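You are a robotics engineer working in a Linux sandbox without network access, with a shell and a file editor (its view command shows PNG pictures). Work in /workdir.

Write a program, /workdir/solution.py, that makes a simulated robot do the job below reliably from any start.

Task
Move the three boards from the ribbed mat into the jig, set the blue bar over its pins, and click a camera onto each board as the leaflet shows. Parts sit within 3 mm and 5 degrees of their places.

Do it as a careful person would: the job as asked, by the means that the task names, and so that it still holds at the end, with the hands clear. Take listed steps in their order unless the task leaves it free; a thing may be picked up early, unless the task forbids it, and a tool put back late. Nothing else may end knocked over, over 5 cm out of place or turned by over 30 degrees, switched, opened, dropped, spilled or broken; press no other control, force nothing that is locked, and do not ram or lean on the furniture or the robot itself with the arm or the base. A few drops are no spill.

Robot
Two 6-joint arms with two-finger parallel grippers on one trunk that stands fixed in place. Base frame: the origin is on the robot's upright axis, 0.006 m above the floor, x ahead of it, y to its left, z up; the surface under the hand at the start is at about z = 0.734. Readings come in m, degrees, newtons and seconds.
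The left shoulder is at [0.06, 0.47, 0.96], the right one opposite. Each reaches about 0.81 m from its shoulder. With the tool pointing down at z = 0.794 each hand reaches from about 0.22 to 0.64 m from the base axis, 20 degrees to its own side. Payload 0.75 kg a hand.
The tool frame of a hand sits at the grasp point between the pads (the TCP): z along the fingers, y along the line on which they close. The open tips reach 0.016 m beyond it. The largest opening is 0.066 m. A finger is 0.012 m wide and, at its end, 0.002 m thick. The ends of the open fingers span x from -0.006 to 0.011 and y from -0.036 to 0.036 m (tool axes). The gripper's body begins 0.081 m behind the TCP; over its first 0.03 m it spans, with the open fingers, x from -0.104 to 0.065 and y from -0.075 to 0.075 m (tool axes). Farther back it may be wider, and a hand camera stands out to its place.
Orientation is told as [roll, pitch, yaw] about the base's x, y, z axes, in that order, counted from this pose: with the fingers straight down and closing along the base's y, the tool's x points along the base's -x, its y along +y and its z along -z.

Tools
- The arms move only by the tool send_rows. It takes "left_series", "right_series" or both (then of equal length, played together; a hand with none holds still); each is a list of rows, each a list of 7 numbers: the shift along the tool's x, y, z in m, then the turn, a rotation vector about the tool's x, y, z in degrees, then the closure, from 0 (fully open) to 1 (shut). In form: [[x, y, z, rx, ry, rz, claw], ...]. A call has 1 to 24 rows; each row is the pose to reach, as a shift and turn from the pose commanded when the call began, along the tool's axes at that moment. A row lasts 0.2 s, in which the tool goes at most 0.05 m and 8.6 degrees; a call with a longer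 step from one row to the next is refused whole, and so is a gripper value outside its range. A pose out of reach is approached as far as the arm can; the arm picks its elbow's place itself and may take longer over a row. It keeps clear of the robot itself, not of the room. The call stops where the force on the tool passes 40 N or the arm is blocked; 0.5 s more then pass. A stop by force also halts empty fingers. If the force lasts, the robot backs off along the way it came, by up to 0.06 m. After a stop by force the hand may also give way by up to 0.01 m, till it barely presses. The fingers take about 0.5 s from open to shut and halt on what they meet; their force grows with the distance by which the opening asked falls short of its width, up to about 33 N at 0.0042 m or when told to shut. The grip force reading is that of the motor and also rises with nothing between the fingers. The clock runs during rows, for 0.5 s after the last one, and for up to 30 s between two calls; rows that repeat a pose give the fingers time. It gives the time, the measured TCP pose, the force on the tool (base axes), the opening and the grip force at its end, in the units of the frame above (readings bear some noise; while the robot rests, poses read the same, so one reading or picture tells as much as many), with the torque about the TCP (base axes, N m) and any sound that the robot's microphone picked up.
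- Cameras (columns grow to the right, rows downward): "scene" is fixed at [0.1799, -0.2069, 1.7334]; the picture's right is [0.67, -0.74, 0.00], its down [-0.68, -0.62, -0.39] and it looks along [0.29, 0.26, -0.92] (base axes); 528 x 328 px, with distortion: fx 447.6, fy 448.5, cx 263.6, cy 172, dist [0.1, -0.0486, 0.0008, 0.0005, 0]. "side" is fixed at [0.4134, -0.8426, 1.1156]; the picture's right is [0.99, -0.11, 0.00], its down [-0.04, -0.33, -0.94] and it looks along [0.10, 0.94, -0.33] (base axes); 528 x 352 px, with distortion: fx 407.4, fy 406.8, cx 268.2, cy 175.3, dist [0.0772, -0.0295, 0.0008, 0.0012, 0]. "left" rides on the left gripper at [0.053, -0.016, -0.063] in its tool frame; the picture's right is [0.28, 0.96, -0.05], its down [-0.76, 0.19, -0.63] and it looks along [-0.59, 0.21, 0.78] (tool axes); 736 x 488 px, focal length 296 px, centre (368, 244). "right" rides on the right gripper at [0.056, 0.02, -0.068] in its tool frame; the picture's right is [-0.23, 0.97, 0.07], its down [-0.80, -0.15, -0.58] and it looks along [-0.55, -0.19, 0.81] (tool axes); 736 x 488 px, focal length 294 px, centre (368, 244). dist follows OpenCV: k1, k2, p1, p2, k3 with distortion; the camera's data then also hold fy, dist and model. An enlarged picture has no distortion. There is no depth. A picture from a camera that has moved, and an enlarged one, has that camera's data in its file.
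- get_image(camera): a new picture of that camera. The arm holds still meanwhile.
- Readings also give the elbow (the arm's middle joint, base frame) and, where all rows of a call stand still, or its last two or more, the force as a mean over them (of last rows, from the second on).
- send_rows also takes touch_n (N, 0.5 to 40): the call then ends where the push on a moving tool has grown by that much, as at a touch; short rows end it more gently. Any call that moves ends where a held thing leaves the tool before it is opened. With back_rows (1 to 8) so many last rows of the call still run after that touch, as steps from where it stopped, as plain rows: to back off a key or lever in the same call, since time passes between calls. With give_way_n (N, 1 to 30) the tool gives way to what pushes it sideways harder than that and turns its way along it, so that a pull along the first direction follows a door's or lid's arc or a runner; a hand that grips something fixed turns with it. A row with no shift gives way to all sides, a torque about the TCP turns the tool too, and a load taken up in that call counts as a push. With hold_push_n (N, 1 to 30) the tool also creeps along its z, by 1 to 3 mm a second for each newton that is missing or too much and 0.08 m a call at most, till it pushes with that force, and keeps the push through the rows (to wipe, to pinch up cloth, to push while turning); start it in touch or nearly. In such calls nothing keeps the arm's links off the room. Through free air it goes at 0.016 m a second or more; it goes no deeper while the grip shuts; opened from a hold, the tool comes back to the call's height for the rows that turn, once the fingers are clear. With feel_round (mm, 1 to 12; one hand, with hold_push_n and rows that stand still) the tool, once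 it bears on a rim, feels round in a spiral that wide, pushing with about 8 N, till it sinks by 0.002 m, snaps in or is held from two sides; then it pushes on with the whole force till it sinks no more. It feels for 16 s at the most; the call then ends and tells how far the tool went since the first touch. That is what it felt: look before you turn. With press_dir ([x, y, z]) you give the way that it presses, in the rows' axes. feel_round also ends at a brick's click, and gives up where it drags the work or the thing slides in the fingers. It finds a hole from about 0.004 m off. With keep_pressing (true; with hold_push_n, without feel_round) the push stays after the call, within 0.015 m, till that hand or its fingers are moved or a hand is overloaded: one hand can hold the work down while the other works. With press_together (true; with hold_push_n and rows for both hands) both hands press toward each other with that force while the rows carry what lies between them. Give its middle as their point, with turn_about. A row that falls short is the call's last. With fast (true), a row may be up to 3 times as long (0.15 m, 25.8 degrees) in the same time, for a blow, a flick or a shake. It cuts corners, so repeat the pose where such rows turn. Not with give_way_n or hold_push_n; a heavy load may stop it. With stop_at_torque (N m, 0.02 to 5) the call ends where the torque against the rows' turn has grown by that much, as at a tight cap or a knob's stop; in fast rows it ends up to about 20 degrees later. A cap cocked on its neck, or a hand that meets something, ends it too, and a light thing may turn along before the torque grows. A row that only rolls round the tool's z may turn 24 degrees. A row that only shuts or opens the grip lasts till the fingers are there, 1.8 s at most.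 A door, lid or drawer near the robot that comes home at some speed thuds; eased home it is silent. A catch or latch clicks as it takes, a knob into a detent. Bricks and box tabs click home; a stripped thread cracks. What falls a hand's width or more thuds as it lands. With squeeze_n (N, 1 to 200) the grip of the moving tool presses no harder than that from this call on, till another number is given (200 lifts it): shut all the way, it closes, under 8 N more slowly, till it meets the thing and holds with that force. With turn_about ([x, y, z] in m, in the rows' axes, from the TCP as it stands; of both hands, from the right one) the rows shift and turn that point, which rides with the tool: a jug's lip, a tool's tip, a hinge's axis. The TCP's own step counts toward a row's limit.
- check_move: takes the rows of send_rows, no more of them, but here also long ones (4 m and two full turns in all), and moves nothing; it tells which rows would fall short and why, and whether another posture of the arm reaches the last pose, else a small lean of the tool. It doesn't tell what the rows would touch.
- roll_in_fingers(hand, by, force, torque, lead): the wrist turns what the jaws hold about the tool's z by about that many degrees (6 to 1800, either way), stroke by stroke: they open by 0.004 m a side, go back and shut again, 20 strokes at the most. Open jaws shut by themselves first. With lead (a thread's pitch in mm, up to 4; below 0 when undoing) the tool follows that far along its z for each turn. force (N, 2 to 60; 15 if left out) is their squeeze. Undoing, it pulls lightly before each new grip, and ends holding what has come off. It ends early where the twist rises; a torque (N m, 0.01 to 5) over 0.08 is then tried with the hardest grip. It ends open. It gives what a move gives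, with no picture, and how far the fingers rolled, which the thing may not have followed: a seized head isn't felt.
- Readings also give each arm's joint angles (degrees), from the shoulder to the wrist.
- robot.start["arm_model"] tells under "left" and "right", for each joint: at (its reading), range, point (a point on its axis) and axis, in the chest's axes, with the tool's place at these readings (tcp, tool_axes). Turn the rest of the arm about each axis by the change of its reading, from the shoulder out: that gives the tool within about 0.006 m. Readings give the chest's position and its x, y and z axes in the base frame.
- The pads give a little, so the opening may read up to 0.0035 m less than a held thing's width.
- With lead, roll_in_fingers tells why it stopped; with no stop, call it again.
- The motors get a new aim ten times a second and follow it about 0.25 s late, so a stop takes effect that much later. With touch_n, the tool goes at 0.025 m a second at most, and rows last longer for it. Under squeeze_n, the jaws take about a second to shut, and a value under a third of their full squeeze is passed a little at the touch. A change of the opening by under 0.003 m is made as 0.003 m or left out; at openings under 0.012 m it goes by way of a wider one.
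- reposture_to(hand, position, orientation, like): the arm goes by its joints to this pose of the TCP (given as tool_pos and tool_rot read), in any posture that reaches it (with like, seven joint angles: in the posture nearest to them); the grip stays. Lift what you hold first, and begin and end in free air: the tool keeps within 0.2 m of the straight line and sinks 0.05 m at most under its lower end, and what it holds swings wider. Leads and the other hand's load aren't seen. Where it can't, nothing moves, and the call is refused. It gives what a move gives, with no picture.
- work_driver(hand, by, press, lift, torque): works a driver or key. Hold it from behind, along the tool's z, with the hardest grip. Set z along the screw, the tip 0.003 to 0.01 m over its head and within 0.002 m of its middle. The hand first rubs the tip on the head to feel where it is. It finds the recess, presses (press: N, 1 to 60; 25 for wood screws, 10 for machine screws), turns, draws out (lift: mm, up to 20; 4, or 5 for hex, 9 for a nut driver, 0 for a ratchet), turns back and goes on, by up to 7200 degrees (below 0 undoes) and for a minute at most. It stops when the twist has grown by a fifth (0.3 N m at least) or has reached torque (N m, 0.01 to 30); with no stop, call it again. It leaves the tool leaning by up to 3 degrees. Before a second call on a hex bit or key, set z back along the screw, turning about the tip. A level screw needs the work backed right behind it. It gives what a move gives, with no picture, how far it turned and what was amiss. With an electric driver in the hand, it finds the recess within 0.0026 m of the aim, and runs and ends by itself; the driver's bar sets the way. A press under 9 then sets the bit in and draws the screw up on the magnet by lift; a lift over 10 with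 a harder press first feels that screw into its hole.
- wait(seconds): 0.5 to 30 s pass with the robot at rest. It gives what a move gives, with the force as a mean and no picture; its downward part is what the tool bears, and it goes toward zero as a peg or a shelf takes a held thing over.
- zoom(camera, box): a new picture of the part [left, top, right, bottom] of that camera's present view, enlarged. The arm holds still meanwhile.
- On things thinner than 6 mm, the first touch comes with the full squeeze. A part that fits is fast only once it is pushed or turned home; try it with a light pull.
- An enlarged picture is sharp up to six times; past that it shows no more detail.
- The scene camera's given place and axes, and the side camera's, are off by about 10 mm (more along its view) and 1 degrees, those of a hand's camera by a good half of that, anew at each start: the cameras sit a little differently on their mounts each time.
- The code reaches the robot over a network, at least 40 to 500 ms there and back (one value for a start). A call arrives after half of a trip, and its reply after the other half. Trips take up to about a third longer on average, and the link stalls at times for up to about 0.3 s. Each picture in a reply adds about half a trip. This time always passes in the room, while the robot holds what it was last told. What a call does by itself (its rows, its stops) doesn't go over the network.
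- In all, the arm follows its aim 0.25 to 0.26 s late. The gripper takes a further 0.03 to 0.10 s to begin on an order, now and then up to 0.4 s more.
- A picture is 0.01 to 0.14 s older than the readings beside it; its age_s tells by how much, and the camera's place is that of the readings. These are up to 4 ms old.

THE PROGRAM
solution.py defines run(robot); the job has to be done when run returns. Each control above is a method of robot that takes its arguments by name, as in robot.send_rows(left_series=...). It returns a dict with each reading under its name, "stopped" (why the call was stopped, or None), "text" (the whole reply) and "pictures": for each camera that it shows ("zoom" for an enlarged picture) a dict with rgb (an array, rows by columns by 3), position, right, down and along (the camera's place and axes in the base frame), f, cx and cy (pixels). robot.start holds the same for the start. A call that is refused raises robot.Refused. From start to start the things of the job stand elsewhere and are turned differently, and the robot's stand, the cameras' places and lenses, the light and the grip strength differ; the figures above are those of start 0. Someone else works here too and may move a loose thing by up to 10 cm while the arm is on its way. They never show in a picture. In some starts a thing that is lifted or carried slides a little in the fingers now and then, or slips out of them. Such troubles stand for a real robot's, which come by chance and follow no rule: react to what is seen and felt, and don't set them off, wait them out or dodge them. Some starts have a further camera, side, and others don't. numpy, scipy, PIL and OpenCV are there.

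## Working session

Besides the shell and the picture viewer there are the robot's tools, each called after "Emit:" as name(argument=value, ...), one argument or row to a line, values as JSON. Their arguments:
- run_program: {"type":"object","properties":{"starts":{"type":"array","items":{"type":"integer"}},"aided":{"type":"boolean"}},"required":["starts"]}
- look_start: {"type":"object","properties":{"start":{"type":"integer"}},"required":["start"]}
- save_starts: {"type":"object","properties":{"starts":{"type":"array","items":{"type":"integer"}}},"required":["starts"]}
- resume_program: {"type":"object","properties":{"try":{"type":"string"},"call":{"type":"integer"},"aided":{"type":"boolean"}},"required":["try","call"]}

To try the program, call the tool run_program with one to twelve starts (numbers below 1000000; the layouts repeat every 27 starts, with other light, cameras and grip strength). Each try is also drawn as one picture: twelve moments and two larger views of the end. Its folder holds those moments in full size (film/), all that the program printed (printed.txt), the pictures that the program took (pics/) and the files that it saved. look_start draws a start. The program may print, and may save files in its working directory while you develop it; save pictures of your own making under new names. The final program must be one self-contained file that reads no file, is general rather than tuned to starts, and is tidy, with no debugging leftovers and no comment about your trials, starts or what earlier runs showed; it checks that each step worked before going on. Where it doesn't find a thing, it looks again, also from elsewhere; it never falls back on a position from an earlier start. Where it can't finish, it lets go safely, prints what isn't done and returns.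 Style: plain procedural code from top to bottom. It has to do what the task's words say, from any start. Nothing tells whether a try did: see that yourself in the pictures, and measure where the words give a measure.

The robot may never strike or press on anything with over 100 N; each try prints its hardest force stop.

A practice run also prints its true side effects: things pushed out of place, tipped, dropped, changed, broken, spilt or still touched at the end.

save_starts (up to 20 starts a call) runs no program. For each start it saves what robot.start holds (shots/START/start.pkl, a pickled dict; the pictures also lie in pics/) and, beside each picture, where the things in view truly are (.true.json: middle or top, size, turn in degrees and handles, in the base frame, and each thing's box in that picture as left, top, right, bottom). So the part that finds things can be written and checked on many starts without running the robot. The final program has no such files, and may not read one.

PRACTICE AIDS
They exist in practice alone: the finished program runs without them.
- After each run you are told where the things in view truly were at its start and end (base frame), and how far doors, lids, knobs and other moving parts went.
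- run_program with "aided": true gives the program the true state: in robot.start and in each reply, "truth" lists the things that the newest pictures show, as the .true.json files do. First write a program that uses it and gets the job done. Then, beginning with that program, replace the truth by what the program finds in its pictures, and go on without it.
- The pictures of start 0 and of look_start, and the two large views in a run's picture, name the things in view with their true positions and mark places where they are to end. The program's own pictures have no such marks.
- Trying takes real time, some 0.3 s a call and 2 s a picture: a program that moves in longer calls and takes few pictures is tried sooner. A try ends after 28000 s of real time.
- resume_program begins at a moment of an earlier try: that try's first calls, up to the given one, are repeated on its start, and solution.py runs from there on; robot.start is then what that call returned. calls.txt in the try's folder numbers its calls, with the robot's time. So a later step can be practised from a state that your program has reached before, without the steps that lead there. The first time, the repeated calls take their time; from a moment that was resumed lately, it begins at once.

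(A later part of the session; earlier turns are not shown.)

```bash
cd /workdir && cat job.py
```

```text
from mot import *

# ---------------------------------------------------------------- the things of the job
# Boxes are x0, x1, y0, y1, z0, z1 in the thing's own frame. A grip is the hand's pose in that frame.


def make_grips(x, low, leans, flips=(0, 180), ends=(0,)):
    """Grips across the thing's y axis, with the fingers' lowest corner at x and low."""
    return np.array([pose(turn=(0, 0, end)) @ pose((x + corner, 0, low + abs(corner)), (0, -lean, 0)) @ pose(turn=(0, 0, flip)) @ DOWN
                     for lean, corner in zip(leans, 5 * np.sin(np.radians(leans))) for flip in flips for end in ends])


def laying_out(*steps):
    """A lifted board's printer hangs from its hinge, so the board comes down nose up and backwards to lay it out."""
    return [pose((61 + ahead, 0, height), (0, -tilt, 0)) @ pose((-61, 0, 0)) for ahead, height, tilt in steps]


BOARD = {"name": "board", "stages": [(BOARD_ROUGH, 1.5), (BOARD_FINE, .3)], "top": 20, "foot": 6.3, "apart": 45, "field": 150,
         "boxes": [(-62, 61, -31, 31, -5.5, 4), (61, 130, -41, 41, -5.5, 35), (61, 100, -41, 41, -66, 0)],
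         "width": 61, "opening": WIDEST, "squeeze": 200, "travel": 145, "descent": (11, 5), "play": .4, "seating": (8,), "proud": 1.2, "sway": 2, "rolls": (0, 3, -3, 6, -6),
         "way_in": laying_out((25, 62, 15), (0, 42, 8), (0, 24, 0)),
         "way_down": laying_out((70, 80, 15), (30, 52, 15), (0, 31, 0), (0, 15, 0)),
         "grips": make_grips(4, -4.2, range(-15, 46, 5))}
BAR = {"name": "bar", "stages": [(BAR_EDGES, 2), (BAR_EDGES, .6)], "top": 17, "foot": 17, "apart": 100, "field": 200,
       "boxes": [(-152, 152, -8, 8, -17, 0)],
       "width": 16, "opening": 36, "squeeze": 200, "travel": 110, "descent": (28, 19, 9), "play": .3, "seating": (8,), "proud": 2, "sway": .05, "rolls": (0, 5, -5, 10, -10, 15, -15),
       "way_in": [pose((0, 0, 50)), pose((0, 0, 36))], "way_down": [pose((0, 0, 20))],
       "grips": make_grips(-70, -10, range(0, 16, 5), flips=(180,), ends=(0, 180))}
CAMERA = {"name": "camera", "stages": [(MODULE_EDGES, .5), (MODULE_EDGES, .2)], "top": 9, "foot": .3, "apart": 25, "field": 70,
          "boxes": [(-17.4, -13.5, -8.1, 3.1, -.3, .9), (-13.5, -4, -3.1, 3.1, -.3, .4), (-4.2, 4.2, -4.2, 4.2, -.3, 4.5)],
          "width": 8.3, "opening": 22, "squeeze": 32, "travel": 95, "descent": (5,), "play": .5, "seating": (9, 14, 19, 24, 30), "proud": 1.5, "sway": 2, "rolls": (0, 4, -4, 8, -8, 12, -12),
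          "way_in": [pose((0, 0, 28)), pose((0, 0, 12))], "way_down": [pose((0, 0, 18))],
          "grips": make_grips(0, .8, range(-30, 51, 5))}
JIG = {"name": "jig", "stages": [(JIG_EDGES, 3), (JIG_EDGES, .6)], "posts": JIG_POSTS, "top": 8, "apart": 100, "sway": 2,
       "boxes": [(-106, 106, -156, 156, -8, 21), (-86, -70, 134, 150, 0, 44), (-86, -70, -150, -134, 0, 44)]}
REST = {"name": "module rest", "stages": [(REST_EDGES, 2), (REST_EDGES, .7)], "top": 15, "apart": 100, "sway": 2,
        "boxes": [(-48, 48, -52, 52, -15, 0)]}
IN_SLOT = [pose((-30, y, 16)) for y in SLOTS]
ON_PINS = [pose((-77.8, 0, 32), (0, 0, turn)) for turn in (90, -90)]
ON_BOARD = pose((46.77, -5.02, 1.35))
PLATFORM = (np.eye(4), (-500, 185, -800, 800, 0, 842))
BEHIND_JIG = (160, 600, -900, 900, 0, 300)
MAT_UNDER_BOARD = (-80, 80, -50, 50, -20, -6)
BENCH_POINTS = [(490, 230), (500, -100), (340, -150), (500, -340), (350, 90), (500, 80), (430, 380), (380, -380), (600, 330), (600, -420)]
TRAVEL_HEIGHT = 100
TRIES = 10


def corners_of(box):
    return np.array(list(product(box[:2], box[2:4], box[4:])))


def offset_between(a, b):
    """Distance and angle between two poses."""
    return norm((a - b)[:3, 3]), norm(turn_of(inv(a) @ b))


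def things_of(cell, kind):
    return [thing for thing in cell["things"] if thing["kind"]["name"] == kind["name"]]


# ---------------------------------------------------------------- planning


def obstacles(cell, but=None):
    return cell["fixed"] + [(thing["place"], box) for thing in cell["things"] if thing is not but for box in thing["kind"]["boxes"]]


def clearance(places, points, blocks):
    """For each of the places, how near the points that ride on it come to any block."""
    room = np.full(len(places), 100.0)
    for frame, (x0, x1, y0, y1, _, top) in blocks:
        relative = inv(frame) @ places
        x, y, z = np.swapaxes(relative[:, :3, :3] @ points.T + relative[:, :3, 3:], 0, 1)
        room = np.minimum(room, np.max([x0 - x, x - x1, y0 - y, y - y1, z - top], axis=0).min(1))
    return room


def hand_points(opening):
    body = [(x, side * y, -depth) for side in (1, -1)
            for x, y, depth in ((28, 75, 80), (-28, 75, 80), (28, 45, 80), (-28, 45, 80), (-106, 25, 111), (-85, 25, 118),
                                (56, 28, 72), (66, 28, 88))]
    return np.vstack([body] + [finger_corners(opening, side, (25, 40, 55)) for side in (1, -1)])


def outline_points(kind):
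    return np.array([(x, y, box[4]) for box in kind["boxes"] for x in np.linspace(*box[:2], 7) for y in np.linspace(*box[2:4], 3)])


def backed_off(hands, height):
    """Hand poses that much higher: the first 30 mm straight up, the rest half way back along the fingers."""
    hands = np.array(hands)
    slant = np.maximum(np.asarray(height) - 30, 0)[..., None] / 2
    hands[..., :2, 3] += slant * hands[..., :2, 2] / hands[..., 2:3, 2]
    hands[..., 2, 3] += height
    return hands


def aloft(cell, hands, height=TRAVEL_HEIGHT):
    return backed_off(hands, np.maximum(cell["bench"] + height - hands[..., 2, 3], 0))


def strain(cell, side, thing, places, grips, way=()):
    """Grows as taking the thing, or putting it by that way, brings the hand near the arm's limits or other things."""
    kind = thing["kind"]
    stations = [places @ step @ grips for step in (*way[:1], np.eye(4))]
    reach = np.min([spare_reach(side, hands) for hands in stations + [aloft(cell, stations[0], kind["travel"])]], axis=0)
    room = np.min([clearance(hands, hand_points(kind["opening"]), obstacles(cell, thing)) for hands in stations], axis=0)
    return np.exp(np.minimum((12 - reach) / 5, 20)) + np.exp(np.minimum((8 - room) / 4, 20))


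def awkwardness(grips):
    """Fingers that stand upright hold best, and a camera that looks straight down sees best."""
    lean, slant = np.degrees(np.arccos(np.clip(-grips[:, 2, :3] @ [[0, -.6], [0, 0], [1, .8]], -1, 1))).T
    return (lean / 40) ** 2 + (slant / 42) ** 4


def eased(cell, side, thing, place, grips, way=()):
    """For each grip, the least strain with the thing at the place, and the sideways tilt that gives it."""
    rolls = thing["kind"]["rolls"]
    tilts = np.array([pose(turn=(roll, 0, 0)) for roll in rolls])
    costs = np.array([(roll / 3) ** 2 + strain(cell, side, thing, place @ tilt, grips, way) for roll, tilt in zip(rolls, tilts)])
    return costs.min(0), tilts[costs.argmin(0)]


def winding(side, hands):
    """The turn of the wrist's last joint, scaled so that a change of it counts as a cost."""
    return joints_for(side, hands.reshape(-1, 4, 4))[:, 5] / 200


def free_spots(cell, thing):
    """Places on the bare bench for the thing, and how cramped each is."""
    kind = thing["kind"]
    spots = np.array([pose((x, y, cell["bench"] + kind["foot"]), (0, 0, yaw))
                      for x in range(250, 480, 20) for y in range(-300, 301, 25) for yaw in range(0, 360, 15)])
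    blocks = [block for block in obstacles(cell, thing) if block is not cell["floor"]]
    room = np.min([clearance(spots @ pose((ahead, 0, 0)), outline_points(kind) * (1, 1, 0) - (0, 0, 50), blocks)
                   for ahead in (0, kind["way_down"][0][0, 3] * 0.6)], axis=0)
    return spots[room > 15], np.exp((30 - room[room > 15]) / 8)


def plan(cell, thing, seats):
    """The best arm and grip for moving the thing, and its seat; or a free spot, if it has to be taken anew there."""
    kind = thing["kind"]
    if "grip" in thing:
        grips, takes = np.array([thing["grip"], *kind["grips"]]), {(thing["side"], 0): 0}
    else:
        grips = kind["grips"]
        takes = {(side, i): cost for side in SHOULDERS
                 for i, cost in enumerate(awkwardness(grips) + eased(cell, side, thing, thing["place"], grips)[0])}
    puts, ways = [], []
    for side, seat in product(SHOULDERS, seats):
        goal = cell["jig"]["place"] @ seat
        wound = winding(side, goal @ grips)
        carrying = abs(wound - winding(side, thing["place"] @ grips)) + 6 * thing.get("misses", 0)
        for i, cost in enumerate(awkwardness(grips) + eased(cell, side, thing, goal, grips, kind["way_in"])[0]):
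            puts.append((cost, side, i, wound[i]))
            ways.append({"cost": takes.get((side, i), np.inf) + carrying[i] + cost, "side": side, "grip": grips[i], "seat": seat})
    relay_cost = 4 + 4 * thing.get("relays", 0) + 4 * ("grip" in thing)
    if min(way["cost"] for way in ways) > min(takes.values()) + min(puts)[0] + relay_cost:
        spots, cramped = free_spots(cell, thing)
        onward = np.min([cost + strain(cell, side, thing, spots, grips[i]) + abs(wound - winding(side, spots @ grips[i]))
                         for cost, side, i, wound in sorted(puts)[:5]], axis=0)
        for side, i in sorted(takes, key=takes.get)[:8] if len(spots) else ():
            carrying = abs(winding(side, spots @ grips[i]) - winding(side, thing["place"] @ grips[i]))
            costs = takes[side, i] + carrying + strain(cell, side, thing, spots, grips[i], kind["way_down"]) + cramped + onward
            ways.append({"cost": relay_cost + costs.min(), "side": side, "grip": grips[i], "spot": spots[costs.argmin()]})
    return min(ways, key=lambda way: way["cost"])


# ---------------------------------------------------------------- moving about


def travel(cell, arm, goal, load=()):
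    """Takes the hand to the goal at travel height, turning it round in the open if need be."""
    side = arm["side"]
    if arm["hand"][2, 3] < cell["bench"] + TRAVEL_HEIGHT - 15:
        withdraw(cell, arm)
    start, routes = arm["hand"], []
    for spin in (0, 1, -1):
        routes.append(direct := between(start, goal, 30, spin))
        for skip in (0, len(direct) // 4):
            turning = np.array(direct[skip:len(direct) - skip])
            turning[:, :2, 3] = 390, 0.6 * SHOULDERS[side][1]
            routes.append([*between(start, turning[0], 30), *turning[1:], *between(turning[-1], goal, 30)])
    points = np.vstack([hand_points(arm["width"]), *load])

    def merit(route):
        hands = np.array([start, *route])
        jump = abs(np.diff(joints_for(side, hands), axis=0)).max()
        return min(10, spare_reach(side, hands[1:]).min(), clearance(hands[1:], points, cell["fixed"]).min(), 40 - jump) - len(route) / 20

    drive(arm, joints_for(side, np.array(max(routes, key=merit))), 45)


def withdraw(cell, arm, height=TRAVEL_HEIGHT):
    glide(arm, raised(arm["hand"], 30), aloft(cell, arm["hand"], max(height, arm["hand"][2, 3] + 31 - cell["bench"])))


def park(cell, arm):
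    place = pose((300, 1.1 * SHOULDERS[arm["side"]][1], 950)) @ DOWN
    if offset_between(arm["hand"], place)[0] > 30:
        travel(cell, arm, place)


def use(cell, side):
    """The arm of that side, with the other one out of its way."""
    park(cell, cell["arms"]["left" if side == "right" else "right"])
    return cell["arms"][side]


def lower(arm, distance, step):
    """Lowers the hand till it bears on something; tells whether it does."""
    start = arm["hand"]
    while start[2, 3] - arm["hand"][2, 3] < distance:
        height = arm["hand"][2, 3]
        nudge(arm, raised(start, height - start[2, 3] - step), free=False)
        if height - arm["hand"][2, 3] < step / 2:
            return True
    return False


# ---------------------------------------------------------------- looking


def sight(arm, kind, guesses, reach, twist, cover=None):
    """Looks closely for a thing near the guesses; gives its pose and how well it was made out."""
    edges = kind["stages"][-1][0]
    view = look(arm, apply(guesses[0], np.vstack([edges[:, :3] + (x, y, 0) for x in (-reach, reach) for y in (-reach, reach)])))
    for box in cover["kind"]["boxes"] if cover else ():
        hide(view, apply(cover["place"], corners_of(box)))
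    leeway = (reach, reach, min(reach / 3, 10), kind["sway"], 2, twist)
    return home_in(view, kind["stages"], kind.get("posts", ()), guesses, reach, twist, leeway)


def locate(arm, thing, reach, twist=4, cover=None, others=()):
    """Brings the thing's place up to date; others are further poses that it may have."""
    guesses = [raised(thing["place"], height) for height in (0, -10, 10) if abs(height) < reach]
    place, share = sight(arm, thing["kind"], [*guesses, *others], reach, twist, cover)
    if share < 0.45:
        raise Mishap(f"the {thing['kind']['name']} was not seen where it was expected")
    thing["place"] = place


def on_sample_card(view, place):
    ring = pixels(view, apply(inv(view["pose"]) @ place, disc(0, 0, -5, 39, YELLOW, 36)[None, :, :3]))
    red, green, blue = sample(view["rgb"], ring)[0].T
    return np.sum((blue < 0.58 * green) & (red > 0.9 * green) & (red < 1.24 * green)) >= 4


def discover(cell, arm, view, kind, centre, reach, count):
    """Adds things of the kind that the view shows, each checked in an enlarged picture, till that many are known."""
    shape, grain = kind["stages"][0]
    for guess in scan(view, shape, centre, reach, 180, grain * (1 + (reach > 150) / 2), 2 * count):
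        known = things_of(cell, kind)
        place, share = fit([(view, shape)], guess, grain * np.array([4, 3, 2, 1.4, 1]), (15, 15, 8, kind["sway"], 2, 10))
        if len(known) < count and share > 0.6 and all(offset_between(thing["place"], place)[0] > kind["apart"] for thing in known):
            place, share = sight(arm, kind, [place, place @ pose(turn=(0, 0, 180))], 5 * grain, 5)
            if share > 0.55 and not on_sample_card(view, place):
                cell["things"].append({"kind": kind, "place": place})


def overlook(cell, side, point, height):
    """Brings the hand to where its camera looks down on the point."""
    arm = use(cell, side)
    x, y = point - SHOULDERS[side][:2]
    out = np.clip(np.hypot(x, y) - 0.25 * height, 260, 560 - 0.2 * height)
    open_to(arm, WIDEST)
    travel(cell, arm, pose((*SHOULDERS[side][:2], cell["bench"] + height), (0, 0, np.degrees(np.arctan2(y, x))))
           @ pose((out, 0, 0)) @ DOWN)
    return arm


def survey(cell, wanted, points, reach, side=None):
    """Looks round one point after another till the wanted number of each kind is known; tells whether it is."""
    for point in np.array(points):
        if all(len(things_of(cell, kind)) >= count for kind, count in wanted):
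            break
        arm = overlook(cell, side or ("left" if point[1] > 0 else "right"), point, min(reach + 80, 280))
        centre = pose((*point, cell["bench"]))
        view = look(arm, apply(centre, corners_of((-reach - 15, reach + 15) * 2 + (0, 15))))
        for kind, count in wanted:
            if len(things_of(cell, kind)) < count:
                discover(cell, arm, view, kind, raised(centre, kind["top"]), reach, count)
    return all(len(things_of(cell, kind)) >= count for kind, count in wanted)


def search(cell, kind, count, place, side=None):
    """Looks for that many further things of the kind at the place and all round it; gives those found."""
    known = len(things_of(cell, kind))
    points = [place[:2, 3] + 1.3 * kind["field"] * np.array(step) for step in sorted(product((0, -1, 1), repeat=2), key=norm)]
    survey(cell, [(kind, known + count)], points, kind["field"], side)
    return things_of(cell, kind)[known:]


# ---------------------------------------------------------------- handling


def close_in(arm, goal, play, height_play, free=True):
    """Nudges the hand till it stands at the goal; it isn't lifted for a trifle, as the shoulder jerks when it turns back."""
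    sunk = 0
    for slack in np.geomspace(1, 2.5, 14):
        nudge(arm, raised(goal, sunk), free)
        *aside, above = (arm["hand"] - goal)[:3, 3]
        if norm(aside) < slack * play and abs(above) < np.sqrt(slack) * height_play:
            return
        if above > 8:
            break
        sunk = above if -height_play < above < 0 else 0
    raise Mishap("the hand did not get to its goal")


def pick(cell, arm, thing, grip):
    kind = thing["kind"]
    tilt = eased(cell, arm["side"], thing, thing["place"], grip[None])[1][0]
    grip = tilt @ grip
    open_to(arm, WIDEST)
    travel(cell, arm, aloft(cell, thing["place"] @ grip))
    locate(arm, thing, 32, 10)
    glide(arm, backed_off(thing["place"] @ grip, 40))
    locate(arm, thing, 8)
    open_to(arm, kind["opening"])
    glide(arm, raised(thing["place"] @ grip, 12))
    locate(arm, thing, 4)
    close_in(arm, raised(thing["place"] @ grip, 6), 1.5, 2)
    locate(arm, thing, 2, 2)
    close_in(arm, thing["place"] @ grip, 1.7, 0.9)
    set_opening(arm, 0, squeeze_n=kind["squeeze"])
    thing.update(grip=inv(thing["place"] @ tilt) @ arm["hand"], side=arm["side"])
    withdraw(cell, arm, kind["travel"])
    check_hold(arm, thing)


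def holds(arm, thing):
    return abs(arm["width"] - thing["kind"]["width"] + 1) < 3.5


def check_hold(arm, thing):
    """Measures how the thing sits in the fingers; it may have slid or turned between them."""
    if not holds(arm, thing):
        raise Mishap(f"the {thing['kind']['name']} is not in the fingers")
    thing["place"], *turned = (arm["hand"] @ pose(turn=(0, turn, 0)) @ inv(thing["grip"]) for turn in (0, 7, -7, 14, -14, 21, -21))
    locate(arm, thing, 5, others=turned)
    thing["grip"] = inv(thing["place"]) @ arm["hand"]


def carry(cell, arm, thing, goal):
    kind, grip = thing["kind"], thing["grip"]
    travel(cell, arm, aloft(cell, goal @ grip, kind["travel"]), [apply(inv(grip), outline_points(kind))])
    check_hold(arm, thing)


def let_go(arm, thing):
    bear_down(arm, 0)
    thing.update(place=arm["hand"] @ inv(thing.pop("grip")), misses=0)
    set_opening(arm, thing["kind"]["width"] + 5)
    glide(arm, raised(arm["hand"], 30))


def set_down(cell, arm, thing, spot):
    way = thing["kind"]["way_down"]
    carry(cell, arm, thing, spot @ way[0])
    glide(arm, *(spot @ step @ thing["grip"] for step in way))
    if not lower(arm, 40, 5):
        raise Mishap("the bench was not felt")
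    let_go(arm, thing)
    thing["relays"] = thing.get("relays", 0) + 1


def snapped(arm):
    return "snap" in arm["heard"]


def press_home(arm, thing, jig, seat):
    """Presses the held thing down; tells whether a camera is heard to snap in, or another thing seen to lie on its seat."""
    kind = thing["kind"]
    for force in kind["seating"]:
        if not snapped(arm):
            bear_down(arm, force)
    if kind is CAMERA:
        return snapped(arm)
    check_hold(arm, thing)
    locate(arm, jig, 3, 2, thing)
    report("pressed", thing, jig, seat)
    offset = inv(jig["place"] @ seat) @ thing["place"]
    return offset[2, 3] - 0.36 * kind["width"] * abs(offset[2, 1]) < kind["proud"]


def check_seat(arm, thing, jig, seat):
    locate(arm, thing, 6)
    locate(arm, jig, 6, 3, thing)
    report("check", thing, jig, seat)
    distance, angle = offset_between(jig["place"] @ seat, thing["place"])
    if distance > 1 + thing["kind"]["proud"] or angle > 4:
        raise Mishap(f"the {thing['kind']['name']} is not on its seat")


def set_in(cell, arm, thing, seat):
    """Puts the held thing on its seat in the jig, guided by the hand's camera."""
    kind, jig = thing["kind"], cell["jig"]

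    def tilted():
        return seat @ eased(cell, arm["side"], thing, jig["place"] @ seat, thing["grip"][None], kind["way_in"])[1][0]

    carry(cell, arm, thing, jig["place"] @ tilted() @ kind["way_in"][0])
    locate(arm, jig, 32 + 10 * thing.get("misses", 0), 8, thing)
    goal = tilted()
    for steps in (kind["way_in"][:1], kind["way_in"][1:]):
        glide(arm, *(jig["place"] @ goal @ step @ thing["grip"] for step in steps))
        check_hold(arm, thing)
        locate(arm, jig, 6, 3, thing)
    for _ in range(4):
        for height in kind["descent"]:
            over_seat = raised(jig["place"] @ goal @ thing["grip"], height)
            close_in(arm, over_seat, kind["play"] + height / 20, 2, height == kind["descent"][0])
            check_hold(arm, thing)
            locate(arm, jig, 2, 2, thing)
            report("descent", thing, jig, seat)
        nudge(arm, raised(jig["place"] @ goal @ thing["grip"], -0.5), free=False)
        if press_home(arm, thing, jig, seat):
            break
        bear_down(arm, 0)
    else:
        raise Mishap(f"the {kind['name']} does not go home")
    let_go(arm, thing)
    thing["place"] = jig["place"] @ seat
    set_opening(arm, WIDEST)
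    check_seat(arm, thing, jig, seat)


def recover(cell, arm, thing):
    """Gets the hand clear after a mishap and looks for the thing if it is lost; gives a list of what there is to go on with."""
    kind = thing["kind"]
    if "grip" in thing and (snapped(arm) or not holds(arm, thing)):
        thing["place"] = arm["hand"] @ inv(thing.pop("grip"))
    if "grip" not in thing:
        set_opening(arm, max(arm["width"], kind["width"] + 5))
    withdraw(cell, arm, kind["travel"])
    take_aim(arm)
    if "grip" in thing:
        thing.update(place=arm["hand"] @ inv(thing["grip"]), misses=thing.get("misses", 0) + 1)
    if "grip" in thing or snapped(arm):
        return [thing]
    cell["things"] = [other for other in cell["things"] if other is not thing]
    return search(cell, kind, 1, thing["place"], arm["side"])


def bring(cell, kind, seats):
    """Brings the handiest thing of the kind to one of the seats, by way of the bench if no one grip suits both ends."""
    chosen, upset = [], False
    for _ in range(TRIES):
        try:
            if upset:
                chosen, upset = recover(cell, arm, thing), False
                if snapped(arm):
                    print("The camera was heard to snap in, so it stays; its seat could not be checked.")
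                    break
            things = chosen or [thing for thing in things_of(cell, kind) if "seat" not in thing]
            if not things:
                survey(cell, [(kind, len(things_of(cell, kind)) + 1)], BENCH_POINTS, 2 * kind["field"])
                continue
            way, thing = min(((plan(cell, thing, seats), thing) for thing in things), key=lambda pair: pair[0]["cost"])
            arm, upset = use(cell, way["side"]), True
            arm["heard"] = ""
            if "grip" not in thing:
                pick(cell, arm, thing, way["grip"])
            if "seat" in way:
                set_in(cell, arm, thing, way["seat"])
                break
            set_down(cell, arm, thing, way["spot"])
            chosen, upset = [thing], False
        except Mishap as mishap:
            print("Trying again, as", mishap)
    else:
        raise Mishap(f"no {kind['name']} could be put in its place")
    thing["seat"] = way["seat"]
    return thing


def load_jig(jig, thing, added):
    """A seated thing hides the edges under it, while the added ones, its own, from now on help to find the jig."""
    place = inv(jig["place"]) @ thing["place"]
    thing["seat"] = place = pose((*place[:2, 3], thing["seat"][2, 3]), (0, 0, yaw_of(place)))
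    corners = np.vstack([corners_of(box) for box in thing["kind"]["boxes"]])[:, :2]
    stages = []
    for (edges, grain), more in zip(jig["kind"]["stages"], added):
        under = apply(inv(place), edges[:, :3])[:, :2]
        free = np.any((under < corners.min(0) - 5) | (under > corners.max(0) + 5), axis=1)
        stages.append((np.vstack([edges[free], moved(more, place)]), min(grain, 2)))
    jig["kind"] = {**jig["kind"], "stages": stages}


# ---------------------------------------------------------------- the job


def set_up(cell):
    for arm in cell["arms"].values():
        take_aim(arm)
        park(cell, arm)
        calibrate(arm)
    if not survey(cell, [(BOARD, 3), (JIG, 1), (BAR, 1), (REST, 1)], BENCH_POINTS, 300):
        raise Mishap("not all things were found")
    cell["jig"] = things_of(cell, JIG)[0]
    cell["bench"] = np.mean([thing["place"][2, 3] - thing["kind"]["top"] for thing in cell["things"]])
    cell["floor"] = (np.eye(4), (-2000, 2000, -2000, 2000, 0, cell["bench"]))
    cell["fixed"] += [cell["floor"], (cell["jig"]["place"], BEHIND_JIG)]
    cell["fixed"] += [(pose((ahead, 0, 0)) @ board["place"], MAT_UNDER_BOARD) for board in things_of(cell, BOARD) for ahead in (0, 60)]


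def work(cell, undone):
    for seat in IN_SLOT[sum("seat" in board for board in things_of(cell, BOARD)):]:
        load_jig(cell["jig"], bring(cell, BOARD, [seat]), (BOARD_ROUGH, np.vstack([BOARD_ROUGH, BOARD_FINE])))
        undone.pop(0)
    if "seat" not in things_of(cell, BAR)[0]:
        load_jig(cell["jig"], bring(cell, BAR, ON_PINS), (BAR_EDGES[::3], BAR_EDGES[:0]))
        undone.pop(0)
    if not things_of(cell, CAMERA):
        search(cell, CAMERA, 4, things_of(cell, REST)[0]["place"])
    boards = sorted(things_of(cell, BOARD), key=lambda board: -board["seat"][1, 3])
    for board in boards[sum("seat" in camera for camera in things_of(cell, CAMERA)):]:
        bring(cell, CAMERA, [board["seat"] @ ON_BOARD])
        undone.pop(0)


def clear_hands(cell):
    """Puts down what is still held and takes both hands out of the way."""
    for thing in cell["things"]:
        if "grip" in thing:
            lower(cell["arms"][thing["side"]], 200, 5)
            let_go(cell["arms"][thing["side"]], thing)
    for arm in cell["arms"].values():
        park(cell, arm)


def run(robot):
    cell = {"arms": {side: make_arm(robot, side) for side in SHOULDERS}, "things": [], "bench": 740.0, "fixed": [PLATFORM]}
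    undone = ["board 1", "board 2", "board 3", "the bar", "camera 1", "camera 2", "camera 3"]
    try:
        set_up(cell)
        work(cell, undone)
    except Mishap as mishap:
        print("Giving up, as", mishap)
    try:
        clear_hands(cell)
    except Mishap as mishap:
        print("The hands are not clear, as", mishap)
    print("Not done: " + ", ".join(undone) if undone else "Done.")
```

```bash
cd /workdir && cat mot.py
```

```text
from vis import *

# ---------------------------------------------------------------- the arms
# Hand poses are those of the middle of the finger tips, with the axes of the tool.

TIP = pose((2.05, 0, 16))
DOWN = pose(turn=(0, 180, 0))
SHOULDERS = {"left": np.array([60, 470, 960]), "right": np.array([60, -470, 960])}
UPPER_ARM, FOREARM, WRIST = 305.8, 300.0, pose((0, 0, 199.7)) @ TIP
WIDEST = 66
STIFFNESS = np.array([43, 265, 227, 78, 37, 10])


class Mishap(Exception):
    """A step did not work out."""


def wrist_of(side, hands):
    return (hands @ inv(WRIST))[..., :3, 3] - SHOULDERS[side]


def joints_for(side, hands):
    x, y, z = wrist_of(side, hands).T
    bend = np.arccos(np.clip((x * x + y * y + z * z - UPPER_ARM ** 2 - FOREARM ** 2) / (2 * UPPER_ARM * FOREARM), -1, 1))
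    swing = np.arctan2(y, x)
    lift = np.arctan2(np.hypot(x, y), z) - np.arctan2(FOREARM * np.sin(bend), UPPER_ARM + FOREARM * np.cos(bend))
    forearm = Rotation.from_euler("ZY", np.c_[swing, lift + bend])
    return np.degrees(np.c_[swing, lift, bend, (forearm.inv() * Rotation.from_matrix(hands[:, :3, :3])).as_euler("ZYZ")])


def hand_at(side, q):
    return (pose(SHOULDERS[side], (0, 0, q[0])) @ pose(turn=(0, q[1], 0)) @ pose((0, 0, UPPER_ARM), (0, q[2], 0))
            @ pose((0, 0, FOREARM), (0, 0, q[3])) @ pose(turn=(0, q[4], 0)) @ pose(turn=(0, 0, q[5])) @ WRIST)


def spare_reach(side, hands):
    """How far each hand pose is from the arm's limits, in about mm."""
    q = joints_for(side, hands)
    return np.min([598 - norm(wrist_of(side, hands), axis=1), 2 * (81 - q[:, 1]), 2 * (q[:, 4] - 12), 2 * (124 - q[:, 4]),
                   2 * (172 - abs(q[:, 5]))], axis=0)


def note(arm, reply):
    side = arm["side"]
    turn = Rotation.from_euler("xyz", reply[side + "_tool_rot"], degrees=True).as_rotvec(degrees=True)
    arm["hand"] = pose(1000 * np.array(reply[side + "_tool_pos"]), turn) @ DOWN @ TIP
    arm["width"] = 1000 * reply[side + "_width"]
    arm["reply"] = reply


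def give(q):
    """How far the joints sag under the arm's weight, and how far friction holds them back."""
    out = UPPER_ARM * np.sin(np.radians(q[1])) + FOREARM * np.sin(np.radians(q[1] + q[2]))
    return np.array([0, out / 380, .5, 0, .1, 0]), np.array([.27, out / 640, .45, .03, .05, .15])


def joints_now(arm):
    return joints_for(arm["side"], arm["hand"][None])[0]


def call(arm, control, **arguments):
    try:
        return getattr(arm["robot"], control)(**arguments)
    except arm["robot"].Refused as refusal:
        raise Mishap(f"the robot refused a call: {refusal}") from None


def take_aim(arm):
    """Gives the arm an absolute aim where it stands, from which later rows are counted."""
    position, orientation, angles = (list(arm["reply"][arm["side"] + name]) for name in ("_tool_pos", "_tool_rot", "_joint angles"))
    reply = call(arm, "reposture_to", hand=arm["side"], position=position, orientation=orientation, like=angles)
    arm["aim"], arm["trim"] = arm["hand"], np.zeros(6)
    note(arm, reply)


def send(arm, aims, **options):
    for first in range(0, len(aims), 24):
        steps = [TIP @ inv(arm["aim"]) @ aim @ inv(TIP) for aim in aims[first:first + 24]]
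        rows = [[*(step[:3, 3] / 1000).tolist(), *turn_of(step).tolist(), arm["claw"]] for step in steps]
        note(arm, call(arm, "send_rows", **{arm["side"] + "_series": rows}, **options))
        arm["aim"] = aims[first:first + 24][-1]
        arm["heard"] += arm["reply"]["text"]
        if arm["reply"]["stopped"]:
            arm["aim"] = arm["hand"]
            raise Mishap(f"the {arm['side']} arm was stopped: {arm['reply']['stopped']}")


def drive(arm, angles, step, free=True):
    """Leads the joints through the angles, aiming each ahead by its sag and its friction; in free air it learns the rest."""
    side, start = arm["side"], joints_now(arm)
    ways = np.clip(np.diff([start, *angles], axis=0) * len(angles) / 0.03, -1, 1)
    aims = [arm["aim"]]
    for q, way in zip(angles, ways):
        sag, friction = give(q)
        aims += between(aims[-1], hand_at(side, q + arm["trim"] - sag + friction * way), step)
    send(arm, aims[1:] + aims[-1:] * 3)
    if free:
        reached = joints_now(arm)
        lead = angles[-1] + friction * ways[-1] - reached
        moved = (reached - start) * ways[-1] > 0.12
        arm["trim"] += 0.3 * np.clip(lead - np.where(moved, friction * ways[-1], np.clip(lead, -friction, friction)), -1, 1)


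def glide(arm, *goals):
    path = [hand for start, end in zip((arm["hand"], *goals), goals) for hand in between(start, end, 6)]
    drive(arm, joints_for(arm["side"], np.array(path)), 12)


def nudge(arm, goal, free=True):
    """A short exact move: the sticky swing and elbow joints rest, so the hand may tilt a little."""
    side, q, moving = arm["side"], joints_now(arm), [1, 3, 4, 5]
    start = q.copy()
    for _ in range(3):
        hands = [hand_at(side, angles) for angles in (q, *(q + 0.1 * np.eye(6)[moving]))]
        misses = np.array([[*(goal - hand)[:3, 3], turn_of(goal @ inv(hand))[2]] for hand in hands])
        q[moving] += 0.1 * np.linalg.solve((misses[0] - misses[1:]).T, misses[0])
    if q[1] > start[1] - 0.1:
        q[1] = max(q[1], start[1] + 0.03)
    drive(arm, [q], 1, free)


def bear_down(arm, force):
    """Aims the soft joints so far past where they stand that the finger tips press straight down with the force."""
    q = joints_now(arm)
    heights = np.array([hand_at(arm["side"], angles)[2, 3] for angles in (q, *(q + np.eye(6)))])
    levers = (heights[0] - heights[1:]) / np.radians(1) / 1000
    drive(arm, [q + np.degrees(force * levers / STIFFNESS)], 4, free=False)


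def between(start, end, step, spin=0):
    """Poses on the straight way to end; the turn about the vertical is made spin whole turns longer."""
    change = Rotation.from_matrix(end[:3, :3] @ start[:3, :3].T).as_quat(canonical=True)
    yaw = 2 * np.degrees(np.arctan2(change[2], change[3])) + 360 * spin
    tilt = turn_of(pose(turn=(0, 0, -yaw)) @ end @ inv(start))
    shift = end[:3, 3] - start[:3, 3]
    count = int(max(norm(shift) / step, np.hypot(yaw, norm(tilt)) / 6)) + 1
    upright = pose(turn=turn_of(start))
    return [pose(start[:3, 3] + k * shift, (0, 0, k * yaw)) @ pose(turn=k * tilt) @ upright
            for k in np.arange(1, count + 1) / count]


def open_to(arm, width):
    """Sets the opening that the fingers take during the next move."""
    arm["claw"] = float(np.clip(1 - width / WIDEST, 0, 1))


def set_opening(arm, width, **options):
    open_to(arm, width)
    send(arm, [arm["aim"]] * 3, **options)


# ---------------------------------------------------------------- the hand cameras


def hide(view, points):
    """Leaves out the part of the view that a body with these corners covers."""
    outline = cv2.convexHull(np.int32(pixels(view, apply(inv(view["pose"]), points))))
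    cv2.fillConvexPoly(view["open"], outline, 0)


def finger_corners(width, side, depths):
    return np.array([(x, side * (width / 2 + y), -d) for d in depths
                     for x in (5.3 + .2 * d, -5.3 - .353 * d) for y in (.096 * d - .3, 1.9 + .45 * d)])


def look(arm, points=None, fingers=False):
    """A picture of the hand's camera, enlarged to the points if there are any."""
    camera, lens = arm["hand"] @ arm["mount"], arm["lens"]
    if points is None:
        picture = call(arm, "get_image", camera=arm["side"])["pictures"][arm["side"]]
    else:
        size = np.array(lens["open"].shape[::-1])
        at = np.clip(pixels(lens, apply(inv(camera), points)), 0, size)
        extent = size * np.clip((np.ptp(at, axis=0) / size).max(), 1 / 6, 1)
        corner = np.clip((at.min(0) + at.max(0) - extent) / 2, 0, size - extent)
        picture = call(arm, "zoom", camera=arm["side"], box=[*corner.tolist(), *(corner + extent).tolist()])["pictures"]["zoom"]
    view = make_view(picture)
    view["pose"] = camera
    for side in () if fingers else (1, -1):
        hide(view, apply(arm["hand"], finger_corners(arm["width"], side, (-.3, 70))))
    return view


def calibrate(arm):
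    """Finds the camera's true place on the hand from the outline of the fingers."""
    given = arm["hand"] @ inv(TIP)
    shape, leeway = fingers_shape(arm["width"]), (6, 6, 8, .3, .3, .3)
    wide = look(arm, fingers=True)
    tool, _ = max((fit([(wide, shape)], given, (12, 10, 8, 6, 4, 3, 2, 1), leeway, given @ pose(shift))
                   for shift in product((-15, -5, 5, 15), repeat=3)), key=lambda result: result[1])
    close = look(arm, apply(tool, shape[shape[:, 2] > 0, :3]), fingers=True)
    tool, share = fit([(wide, shape), (close, shape)], given, (1, .6, .4, .3), leeway, tool)
    if share < 0.6:
        raise Mishap(f"the {arm['side']} fingers were not made out")
    arm["mount"] = inv(tool @ TIP) @ wide["pose"]


def make_arm(robot, side):
    arm = {"robot": robot, "side": side, "claw": 0.0, "heard": "", "lens": make_view(robot.start["pictures"][side])}
    note(arm, robot.start)
    arm["mount"] = inv(arm["hand"]) @ arm["lens"]["pose"]
    return arm
```

```bash
cd /workdir && cat vis.py
```

```text
from itertools import product

import cv2
import numpy as np
from numpy.linalg import inv, norm
from scipy.spatial.transform import Rotation

# ---------------------------------------------------------------- poses (mm, degrees)


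def pose(position=(0, 0, 0), turn=(0, 0, 0)):
    """4x4 pose from a position and a rotation vector."""
    T = np.eye(4)
    T[:3, :3] = Rotation.from_rotvec(turn, degrees=True).as_matrix()
    T[:3, 3] = position
    return T


def from_axes(axes, position):
    return pose(1000 * np.array(position), Rotation.from_matrix(np.transpose(axes)).as_rotvec(degrees=True))


def raised(place, height):
    return pose((0, 0, height)) @ place


def turn_of(T):
    return Rotation.from_matrix(T[:3, :3]).as_rotvec(degrees=True)


def yaw_of(T):
    return np.degrees(np.arctan2(T[1, 0], T[0, 0]))


def apply(T, points):
    return np.asarray(points, float) @ T[:3, :3].T + T[:3, 3]


# ---------------------------------------------------------------- shapes of the things
# A shape is a list of edge samples: point, direction, height of the foot below it, tint.
# The tint is the change of colour met when crossing the edge from its right to its left.

TINTS = np.array([[.4, .4, .4], [-.4, -.4, -.4], [.5, .5, -1], [1, 0, -1], [-1, 0, 1], [0, -1, 1], [0, -.2, 1]], np.float32)
LIGHT, DARK, YELLOW, ORANGE, STEEL, BLUE, SKY = range(7)


def line(start, end, tint, step, foot=None):
    start, end = np.array(start, float), np.array(end, float)
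    count = max(1, int(norm(end - start) / step))
    points = start + (end - start) * np.arange(1, count + 1)[:, None] / (count + 1)
    feet = points[:, 2] if foot is None else np.full(count, foot)
    return np.c_[points, np.tile((end - start) / norm(end - start), (count, 1)), feet, np.full(count, tint)]


def patch(x0, x1, y0, y1, z, tint, step, foot=None, sides=(0, 1, 2, 3)):
    corners = [(x0, y0, z), (x1, y0, z), (x1, y1, z), (x0, y1, z), (x0, y0, z)]
    return np.vstack([line(corners[i], corners[i + 1], tint, step, foot) for i in sides])


def disc(x, y, z, radius, tint, count, foot=None):
    c, s = np.cos(np.arange(count) * 2 * np.pi / count), np.sin(np.arange(count) * 2 * np.pi / count)
    one = np.ones(count)
    return np.c_[x + radius * c, y + radius * s, z * one, -s, c, 0 * one, (z if foot is None else foot) * one, tint * one]


def print_frame(x0, x1, y0, y1, step, sides=(0, 1, 2, 3)):
    w = 0.24
    return np.vstack([patch(x0 - w, x1 + w, y0 - w, y1 + w, 0, LIGHT, step, sides=sides),
                      patch(x0 + w, x1 - w, y0 + w, y1 - w, 0, DARK, step, sides=sides)])


def moved(shape, place):
    points = apply(place, shape[:, :3])
    return np.c_[points, shape[:, 3:6] @ place[:3, :3].T, shape[:, 6] + points[:, 2] - shape[:, 2], shape[:, 7]]


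def chamfered(face, crest, back):
    return (face, 0), (face, 16.2), (crest, 20.5), (back, 20.5), (back, 0)


def outline(corners, eye, tint, step):
    """The edges that bound a convex body as seen from eye."""
    shadow = (corners - eye)[:, :2] / (eye[2] - corners[:, 2:])
    ring = corners[cv2.convexHull(np.float32(shadow), returnPoints=False)[:, 0]]
    return np.vstack([line(a, b, tint, step) for a, b in zip(ring, np.roll(ring, -1, axis=0))])


def fingers_shape(width):
    edges = []
    for side in (1, -1):
        corners = np.array([(12, 12.6, -9), (7.04, 1.66, 16), (7.04, .06, 16), (-2.94, .06, 16), (-17.06, 3.9, -24)])
        corners = ((corners + (0, width / 2, 0)) * (1, side, 1))[::side]
        edges += [line(a, b, DARK, 0.8) for a, b in zip(corners, corners[1:])]
    return np.vstack(edges)


BOARD_ROUGH = np.vstack([
    patch(-60.8, -28.8, -30.1, 30.7, .5, LIGHT, 3), disc(46.5, 16.5, 4.5, 12.1, YELLOW, 24, foot=.6),
    disc(46.5, 16.5, 4.75, 9.85, STEEL, 20), patch(45, 53.5, -20.1, -11.9, 3.6, LIGHT, 3)])
BOARD_FINE = np.vstack(
    [disc(-33.1 - 7.6 * i, y, .67, 1, DARK, 8) for i in range(4) for y in (22, 7.8, -6.8, -21)]
    + [disc(-22.5, y, 0, 1.69, LIGHT, 12) for y in np.arange(-17, 19, 5)]
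    + [disc(x, y, 0, 2.65, LIGHT, 16) for x, y in ((57.5, -23.1), (5.5, 27), (2.5, -26.5), (-25, 25.5), (-25.5, -24))]
    + [print_frame(-18, 26, -17, 24, 2), print_frame(28.38, 34.19, -13.84, -1.19, 1)])
MODULE_EDGES = np.vstack([
    disc(0, 0, 4.44, 3.27, DARK, 36, foot=4), disc(0, 0, 4.44, 1.33, BLUE, 12),
    patch(-15.86, -14.91, -7.4, 2.37, .79, LIGHT, .45), patch(-13.3, -5, -3.02, 3.02, .26, ORANGE, .6, sides=(0, 2)),
    line((-7.53, 2.3, .37), (-7.53, -2.3, .37), BLUE, .6), line((-13.5, -2.8, .79), (-13.5, 2.8, .79), STEEL, .6, foot=.26)])
SLOTS = (92, 0, -92)
JIG_EDGES = np.vstack(
    [patch(-105.7, 105.7, -155.7, 155.7, 0, ORANGE, 6, foot=-7.6)]
    + [patch(-87.6, 98, y - 21.8, y + 21.8, 9.7, STEEL, 6, foot=0, sides=(0, 1, 2)) for y in SLOTS])
JIG_POSTS = [np.array(corners) * (1, side, 1) + (0, slot, 0) for slot in SLOTS for side in (1, -1) for corners in (
    *([(x, y, z) for x in ends for y, z in chamfered(30.9, 33.5, 36.6)] for ends in ((-67.8, -58.7), (2.1, 14.2))),
    [(x, y, z) for x, z in chamfered(24.7, 27.6, 29.8) for y in (27.9, 35)],
    [(x, y, z) for x, z in chamfered(-91.2, -94.3, -97.3) for y in (16, 25.1)])]
BAR_EDGES = np.vstack([patch(-148, 148, -7.7, 7.7, 0, SKY, 3, sides=(0, 2)), patch(-151.8, 151.8, -7.7, 7.7, 0, SKY, 1, sides=(1, 3)),
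                 disc(-142, 0, 0, 4.72, DARK, 28), disc(142, 0, 0, 4.72, DARK, 28)])
REST_EDGES = patch(-48, 48, -52, 52, 0, LIGHT, 4)

# ---------------------------------------------------------------- finding shapes in pictures


def make_view(picture, correction=np.eye(4)):
    return {"pose": from_axes([picture["right"], picture["down"], picture["along"]], picture["position"]) @ correction,
            "f": picture["f"], "centre": np.array([picture["cx"], picture["cy"]]) - 0.5,
            "rgb": cv2.GaussianBlur(picture["rgb"].astype(np.float32), (0, 0), 0.7),
            "open": np.ones(picture["rgb"].shape[:2], np.uint8)}


def pixels(view, local):
    """Pixels of points given in the camera's axes."""
    return local[..., :2] / np.maximum(local[..., 2:], 1) * view["f"] + view["centre"]


def sample(image, at):
    at = at.astype(np.float32)
    return cv2.remap(image, at[..., 0], at[..., 1], cv2.INTER_LINEAR)


def silhouette(shape, eye):
    """Edge points as seen from eye: a side that faces it shows its foot."""
    points = shape[:, :3].copy()
    facing = np.cross(eye - points, shape[:, 3:6])[:, 2] > 0
    points[facing, 2] = shape[facing, 6]
    return points


def match_edges(view, shape, place, reach):
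    """Looks across each edge of the shape for the step in colour that belongs to it."""
    to_camera = inv(view["pose"]) @ place
    points = silhouette(shape, inv(to_camera)[:3, 3])
    local = apply(to_camera, points)
    at = pixels(view, local)
    shown = (sample(view["open"], at[None])[0] > 0) & (local[:, 2] > 10)
    points, local, at, shape = points[shown], local[shown], at[shown], shape[shown]
    if not shown.any():
        return points, at, at, np.zeros(0, bool)
    along = pixels(view, local + 0.1 * shape[:, 3:6] @ to_camera[:3, :3].T) - at
    along /= norm(along, axis=1, keepdims=True)
    across = np.c_[along[:, 1], -along[:, 0]]
    span = int(np.clip(reach * view["f"] / np.median(local[:, 2]), 2, 40)) + 2
    steps = np.arange(-span, span + 1)
    strip = sum(sample(view["rgb"], at[:, None] + steps[:, None] * across[:, None] + k * along[:, None]) for k in (-1, 0, 1)) / 3
    rise = np.einsum("nsc,nc->ns", strip[:, 2:] - strip[:, :-2], TINTS[shape[:, 7].astype(int)])
    before, here, after = rise[:, :-2], rise[:, 1:-1], rise[:, 2:]
    merit = np.sqrt(here * ((here >= before) & (here > after) & (here > 7))) * np.exp(-(steps[2:-2] / span) ** 2)
    best = np.arange(len(at)), merit.argmax(1)
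    offset = steps[2:-2][best[1]] + (before - after)[best] / np.minimum(2 * (before - 2 * here + after)[best], -1e-6)
    return points, at + offset[:, None] * across, across, merit[best] > 0


def fit(sights, guess, reaches, leeway=(15, 15, 15, 3, 3, 10), place=None):
    """Pose at which the shapes lie on their edges in the views, and the share of edges found there."""
    place = guess if place is None else place
    stiffness = 1 / np.square(leeway)
    for reach in reaches:
        matches = [match_edges(view, shape, place, reach) for view, shape in sights]
        for _ in range(3):
            drift = inv(guess) @ place
            normal, pull, hits = np.diag(stiffness), stiffness * np.r_[drift[:3, 3], turn_of(drift)], []
            for (view, _), (points, edge, across, found) in zip(sights, matches):
                to_camera = inv(view["pose"]) @ place
                local = apply(to_camera, points)
                scale = view["f"] / local[:, 2]
                error = ((pixels(view, local) - edge) * across).sum(1)
                slope = scale[:, None] * np.c_[across, -(across * local[:, :2]).sum(1) / local[:, 2]] @ to_camera[:3, :3]
                slope = np.c_[slope, np.radians(np.cross(points, slope))]
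                spread = np.maximum(0.6, reach * scale / 2.5)
                weight = found / (1 + (error / spread) ** 2) ** 2 / (2 * spread) ** 2
                normal += slope.T @ (slope * weight[:, None])
                pull += slope.T @ (weight * error)
                hits += list(found & (abs(error) < np.maximum(1, reach * scale / 2)))
            change = -np.linalg.solve(normal, pull)
            place = place @ pose(change[:3], change[3:])
    return place, np.sum(hits) / max(len(hits), 60)


def top_view(view, frame, half, grain):
    """The picture laid on the plane z = 0 of frame: rows run along y, columns along x."""
    xs, ys = (np.arange(-n, n + 1) * grain for n in np.ceil(np.divide(half, grain)))
    local = apply(inv(view["pose"]) @ frame, np.stack(np.broadcast_arrays(xs, ys[:, None], 0), -1))
    at = pixels(view, local)
    blur = 0.4 * grain * view["f"] / norm(view["pose"][:3, 3] - frame[:3, 3])
    shown = cv2.erode(sample(view["open"], at) * (local[..., 2] > 10), np.ones((5, 5)))
    return sample(cv2.GaussianBlur(view["rgb"], (0, 0), blur), at), shown


def scan(view, shape, guess, reach, twist, grain, count=1):
    """The likeliest poses of the shape in its plane, within reach and twist of the guess."""
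    eye = apply(inv(guess), view["pose"][:3, 3])
    rim = int(norm(shape[:, :3], axis=1).max() * 1.2 / grain) + 2
    turns = np.linspace(-twist, twist, 2 * int(twist * rim / 150) + 3)
    image, shown = top_view(view, guess, np.ones(2) * reach + rim * grain, grain)
    image = cv2.GaussianBlur(image, (0, 0), 1)
    angles = np.arange(16) * np.pi / 8
    answer = {}
    for tint in np.unique(shape[:, 7]):
        down, right = np.gradient(image @ TINTS[int(tint)])
        gain = shown / (np.hypot(down, right) + 1 + image.mean(2) / 25)
        answer[tint] = [((right * np.cos(a) + down * np.sin(a)) * gain).astype(np.float32) for a in angles]
    size = np.subtract(shown.shape, 2 * rim)
    best, best_turn = np.full(size, -1e9, np.float32), np.zeros(size)
    for turn in turns:
        turned = pose(turn=(0, 0, turn))
        points = silhouette(shape, apply(inv(turned), eye))
        points = apply(turned, [points, points + shape[:, 3:6]])
        points, onward = eye + (points - eye) * eye[2] / (eye[2] - points[..., 2:])
        cells = np.clip(np.round(points[:, :2] / grain).astype(int) + rim, 0, 2 * rim)
        facing = np.round(np.arctan2((onward - points)[:, 0], (points - onward)[:, 1]) * 8 / np.pi).astype(int) % 16
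        score = np.zeros(size, np.float32)
        for (x, y), way, tint in zip(cells, facing, shape[:, 7]):
            score += answer[tint][way][y:y + size[0], x:x + size[1]]
        best_turn[score > best] = turn
        best = np.maximum(best, score)
    places = []
    for _ in range(count):
        y, x = np.unravel_index(best.argmax(), size)
        places.append(guess @ pose(((x - size[1] // 2) * grain, (y - size[0] // 2) * grain, 0), (0, 0, best_turn[y, x])))
        cv2.circle(best, (int(x), int(y)), rim // 2, -1e9, -1)
    return places


def home_in(view, stages, posts, guesses, reach, twist, leeway):
    """Scans and fits ever finer shapes round one guess after another; gives the best pose and its share of edges found."""
    stages = [stage for stage in stages[:-1] if reach > 4 * stage[1]] + stages[-1:]
    results = []
    for guess in guesses:
        place, near = guess, (reach, twist)
        for edges, grain in stages:
            eye = apply(inv(place), view["pose"][:3, 3])
            shape = np.vstack([edges] + [outline(post, eye, SKY, 2 + grain) for post in posts])
            place = scan(view, shape, place, *near, grain)[0]
            prior = place if edges is stages[0][0] else prior
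            place, share = fit([(view, shape)], prior, grain * np.array([3, 2, 1.4, 1, 1]), leeway, place)
            near = (2 * grain, 2)
        results.append((place, share))
        if share > 0.8:
            break
    return max(results, key=lambda result: result[1])
```

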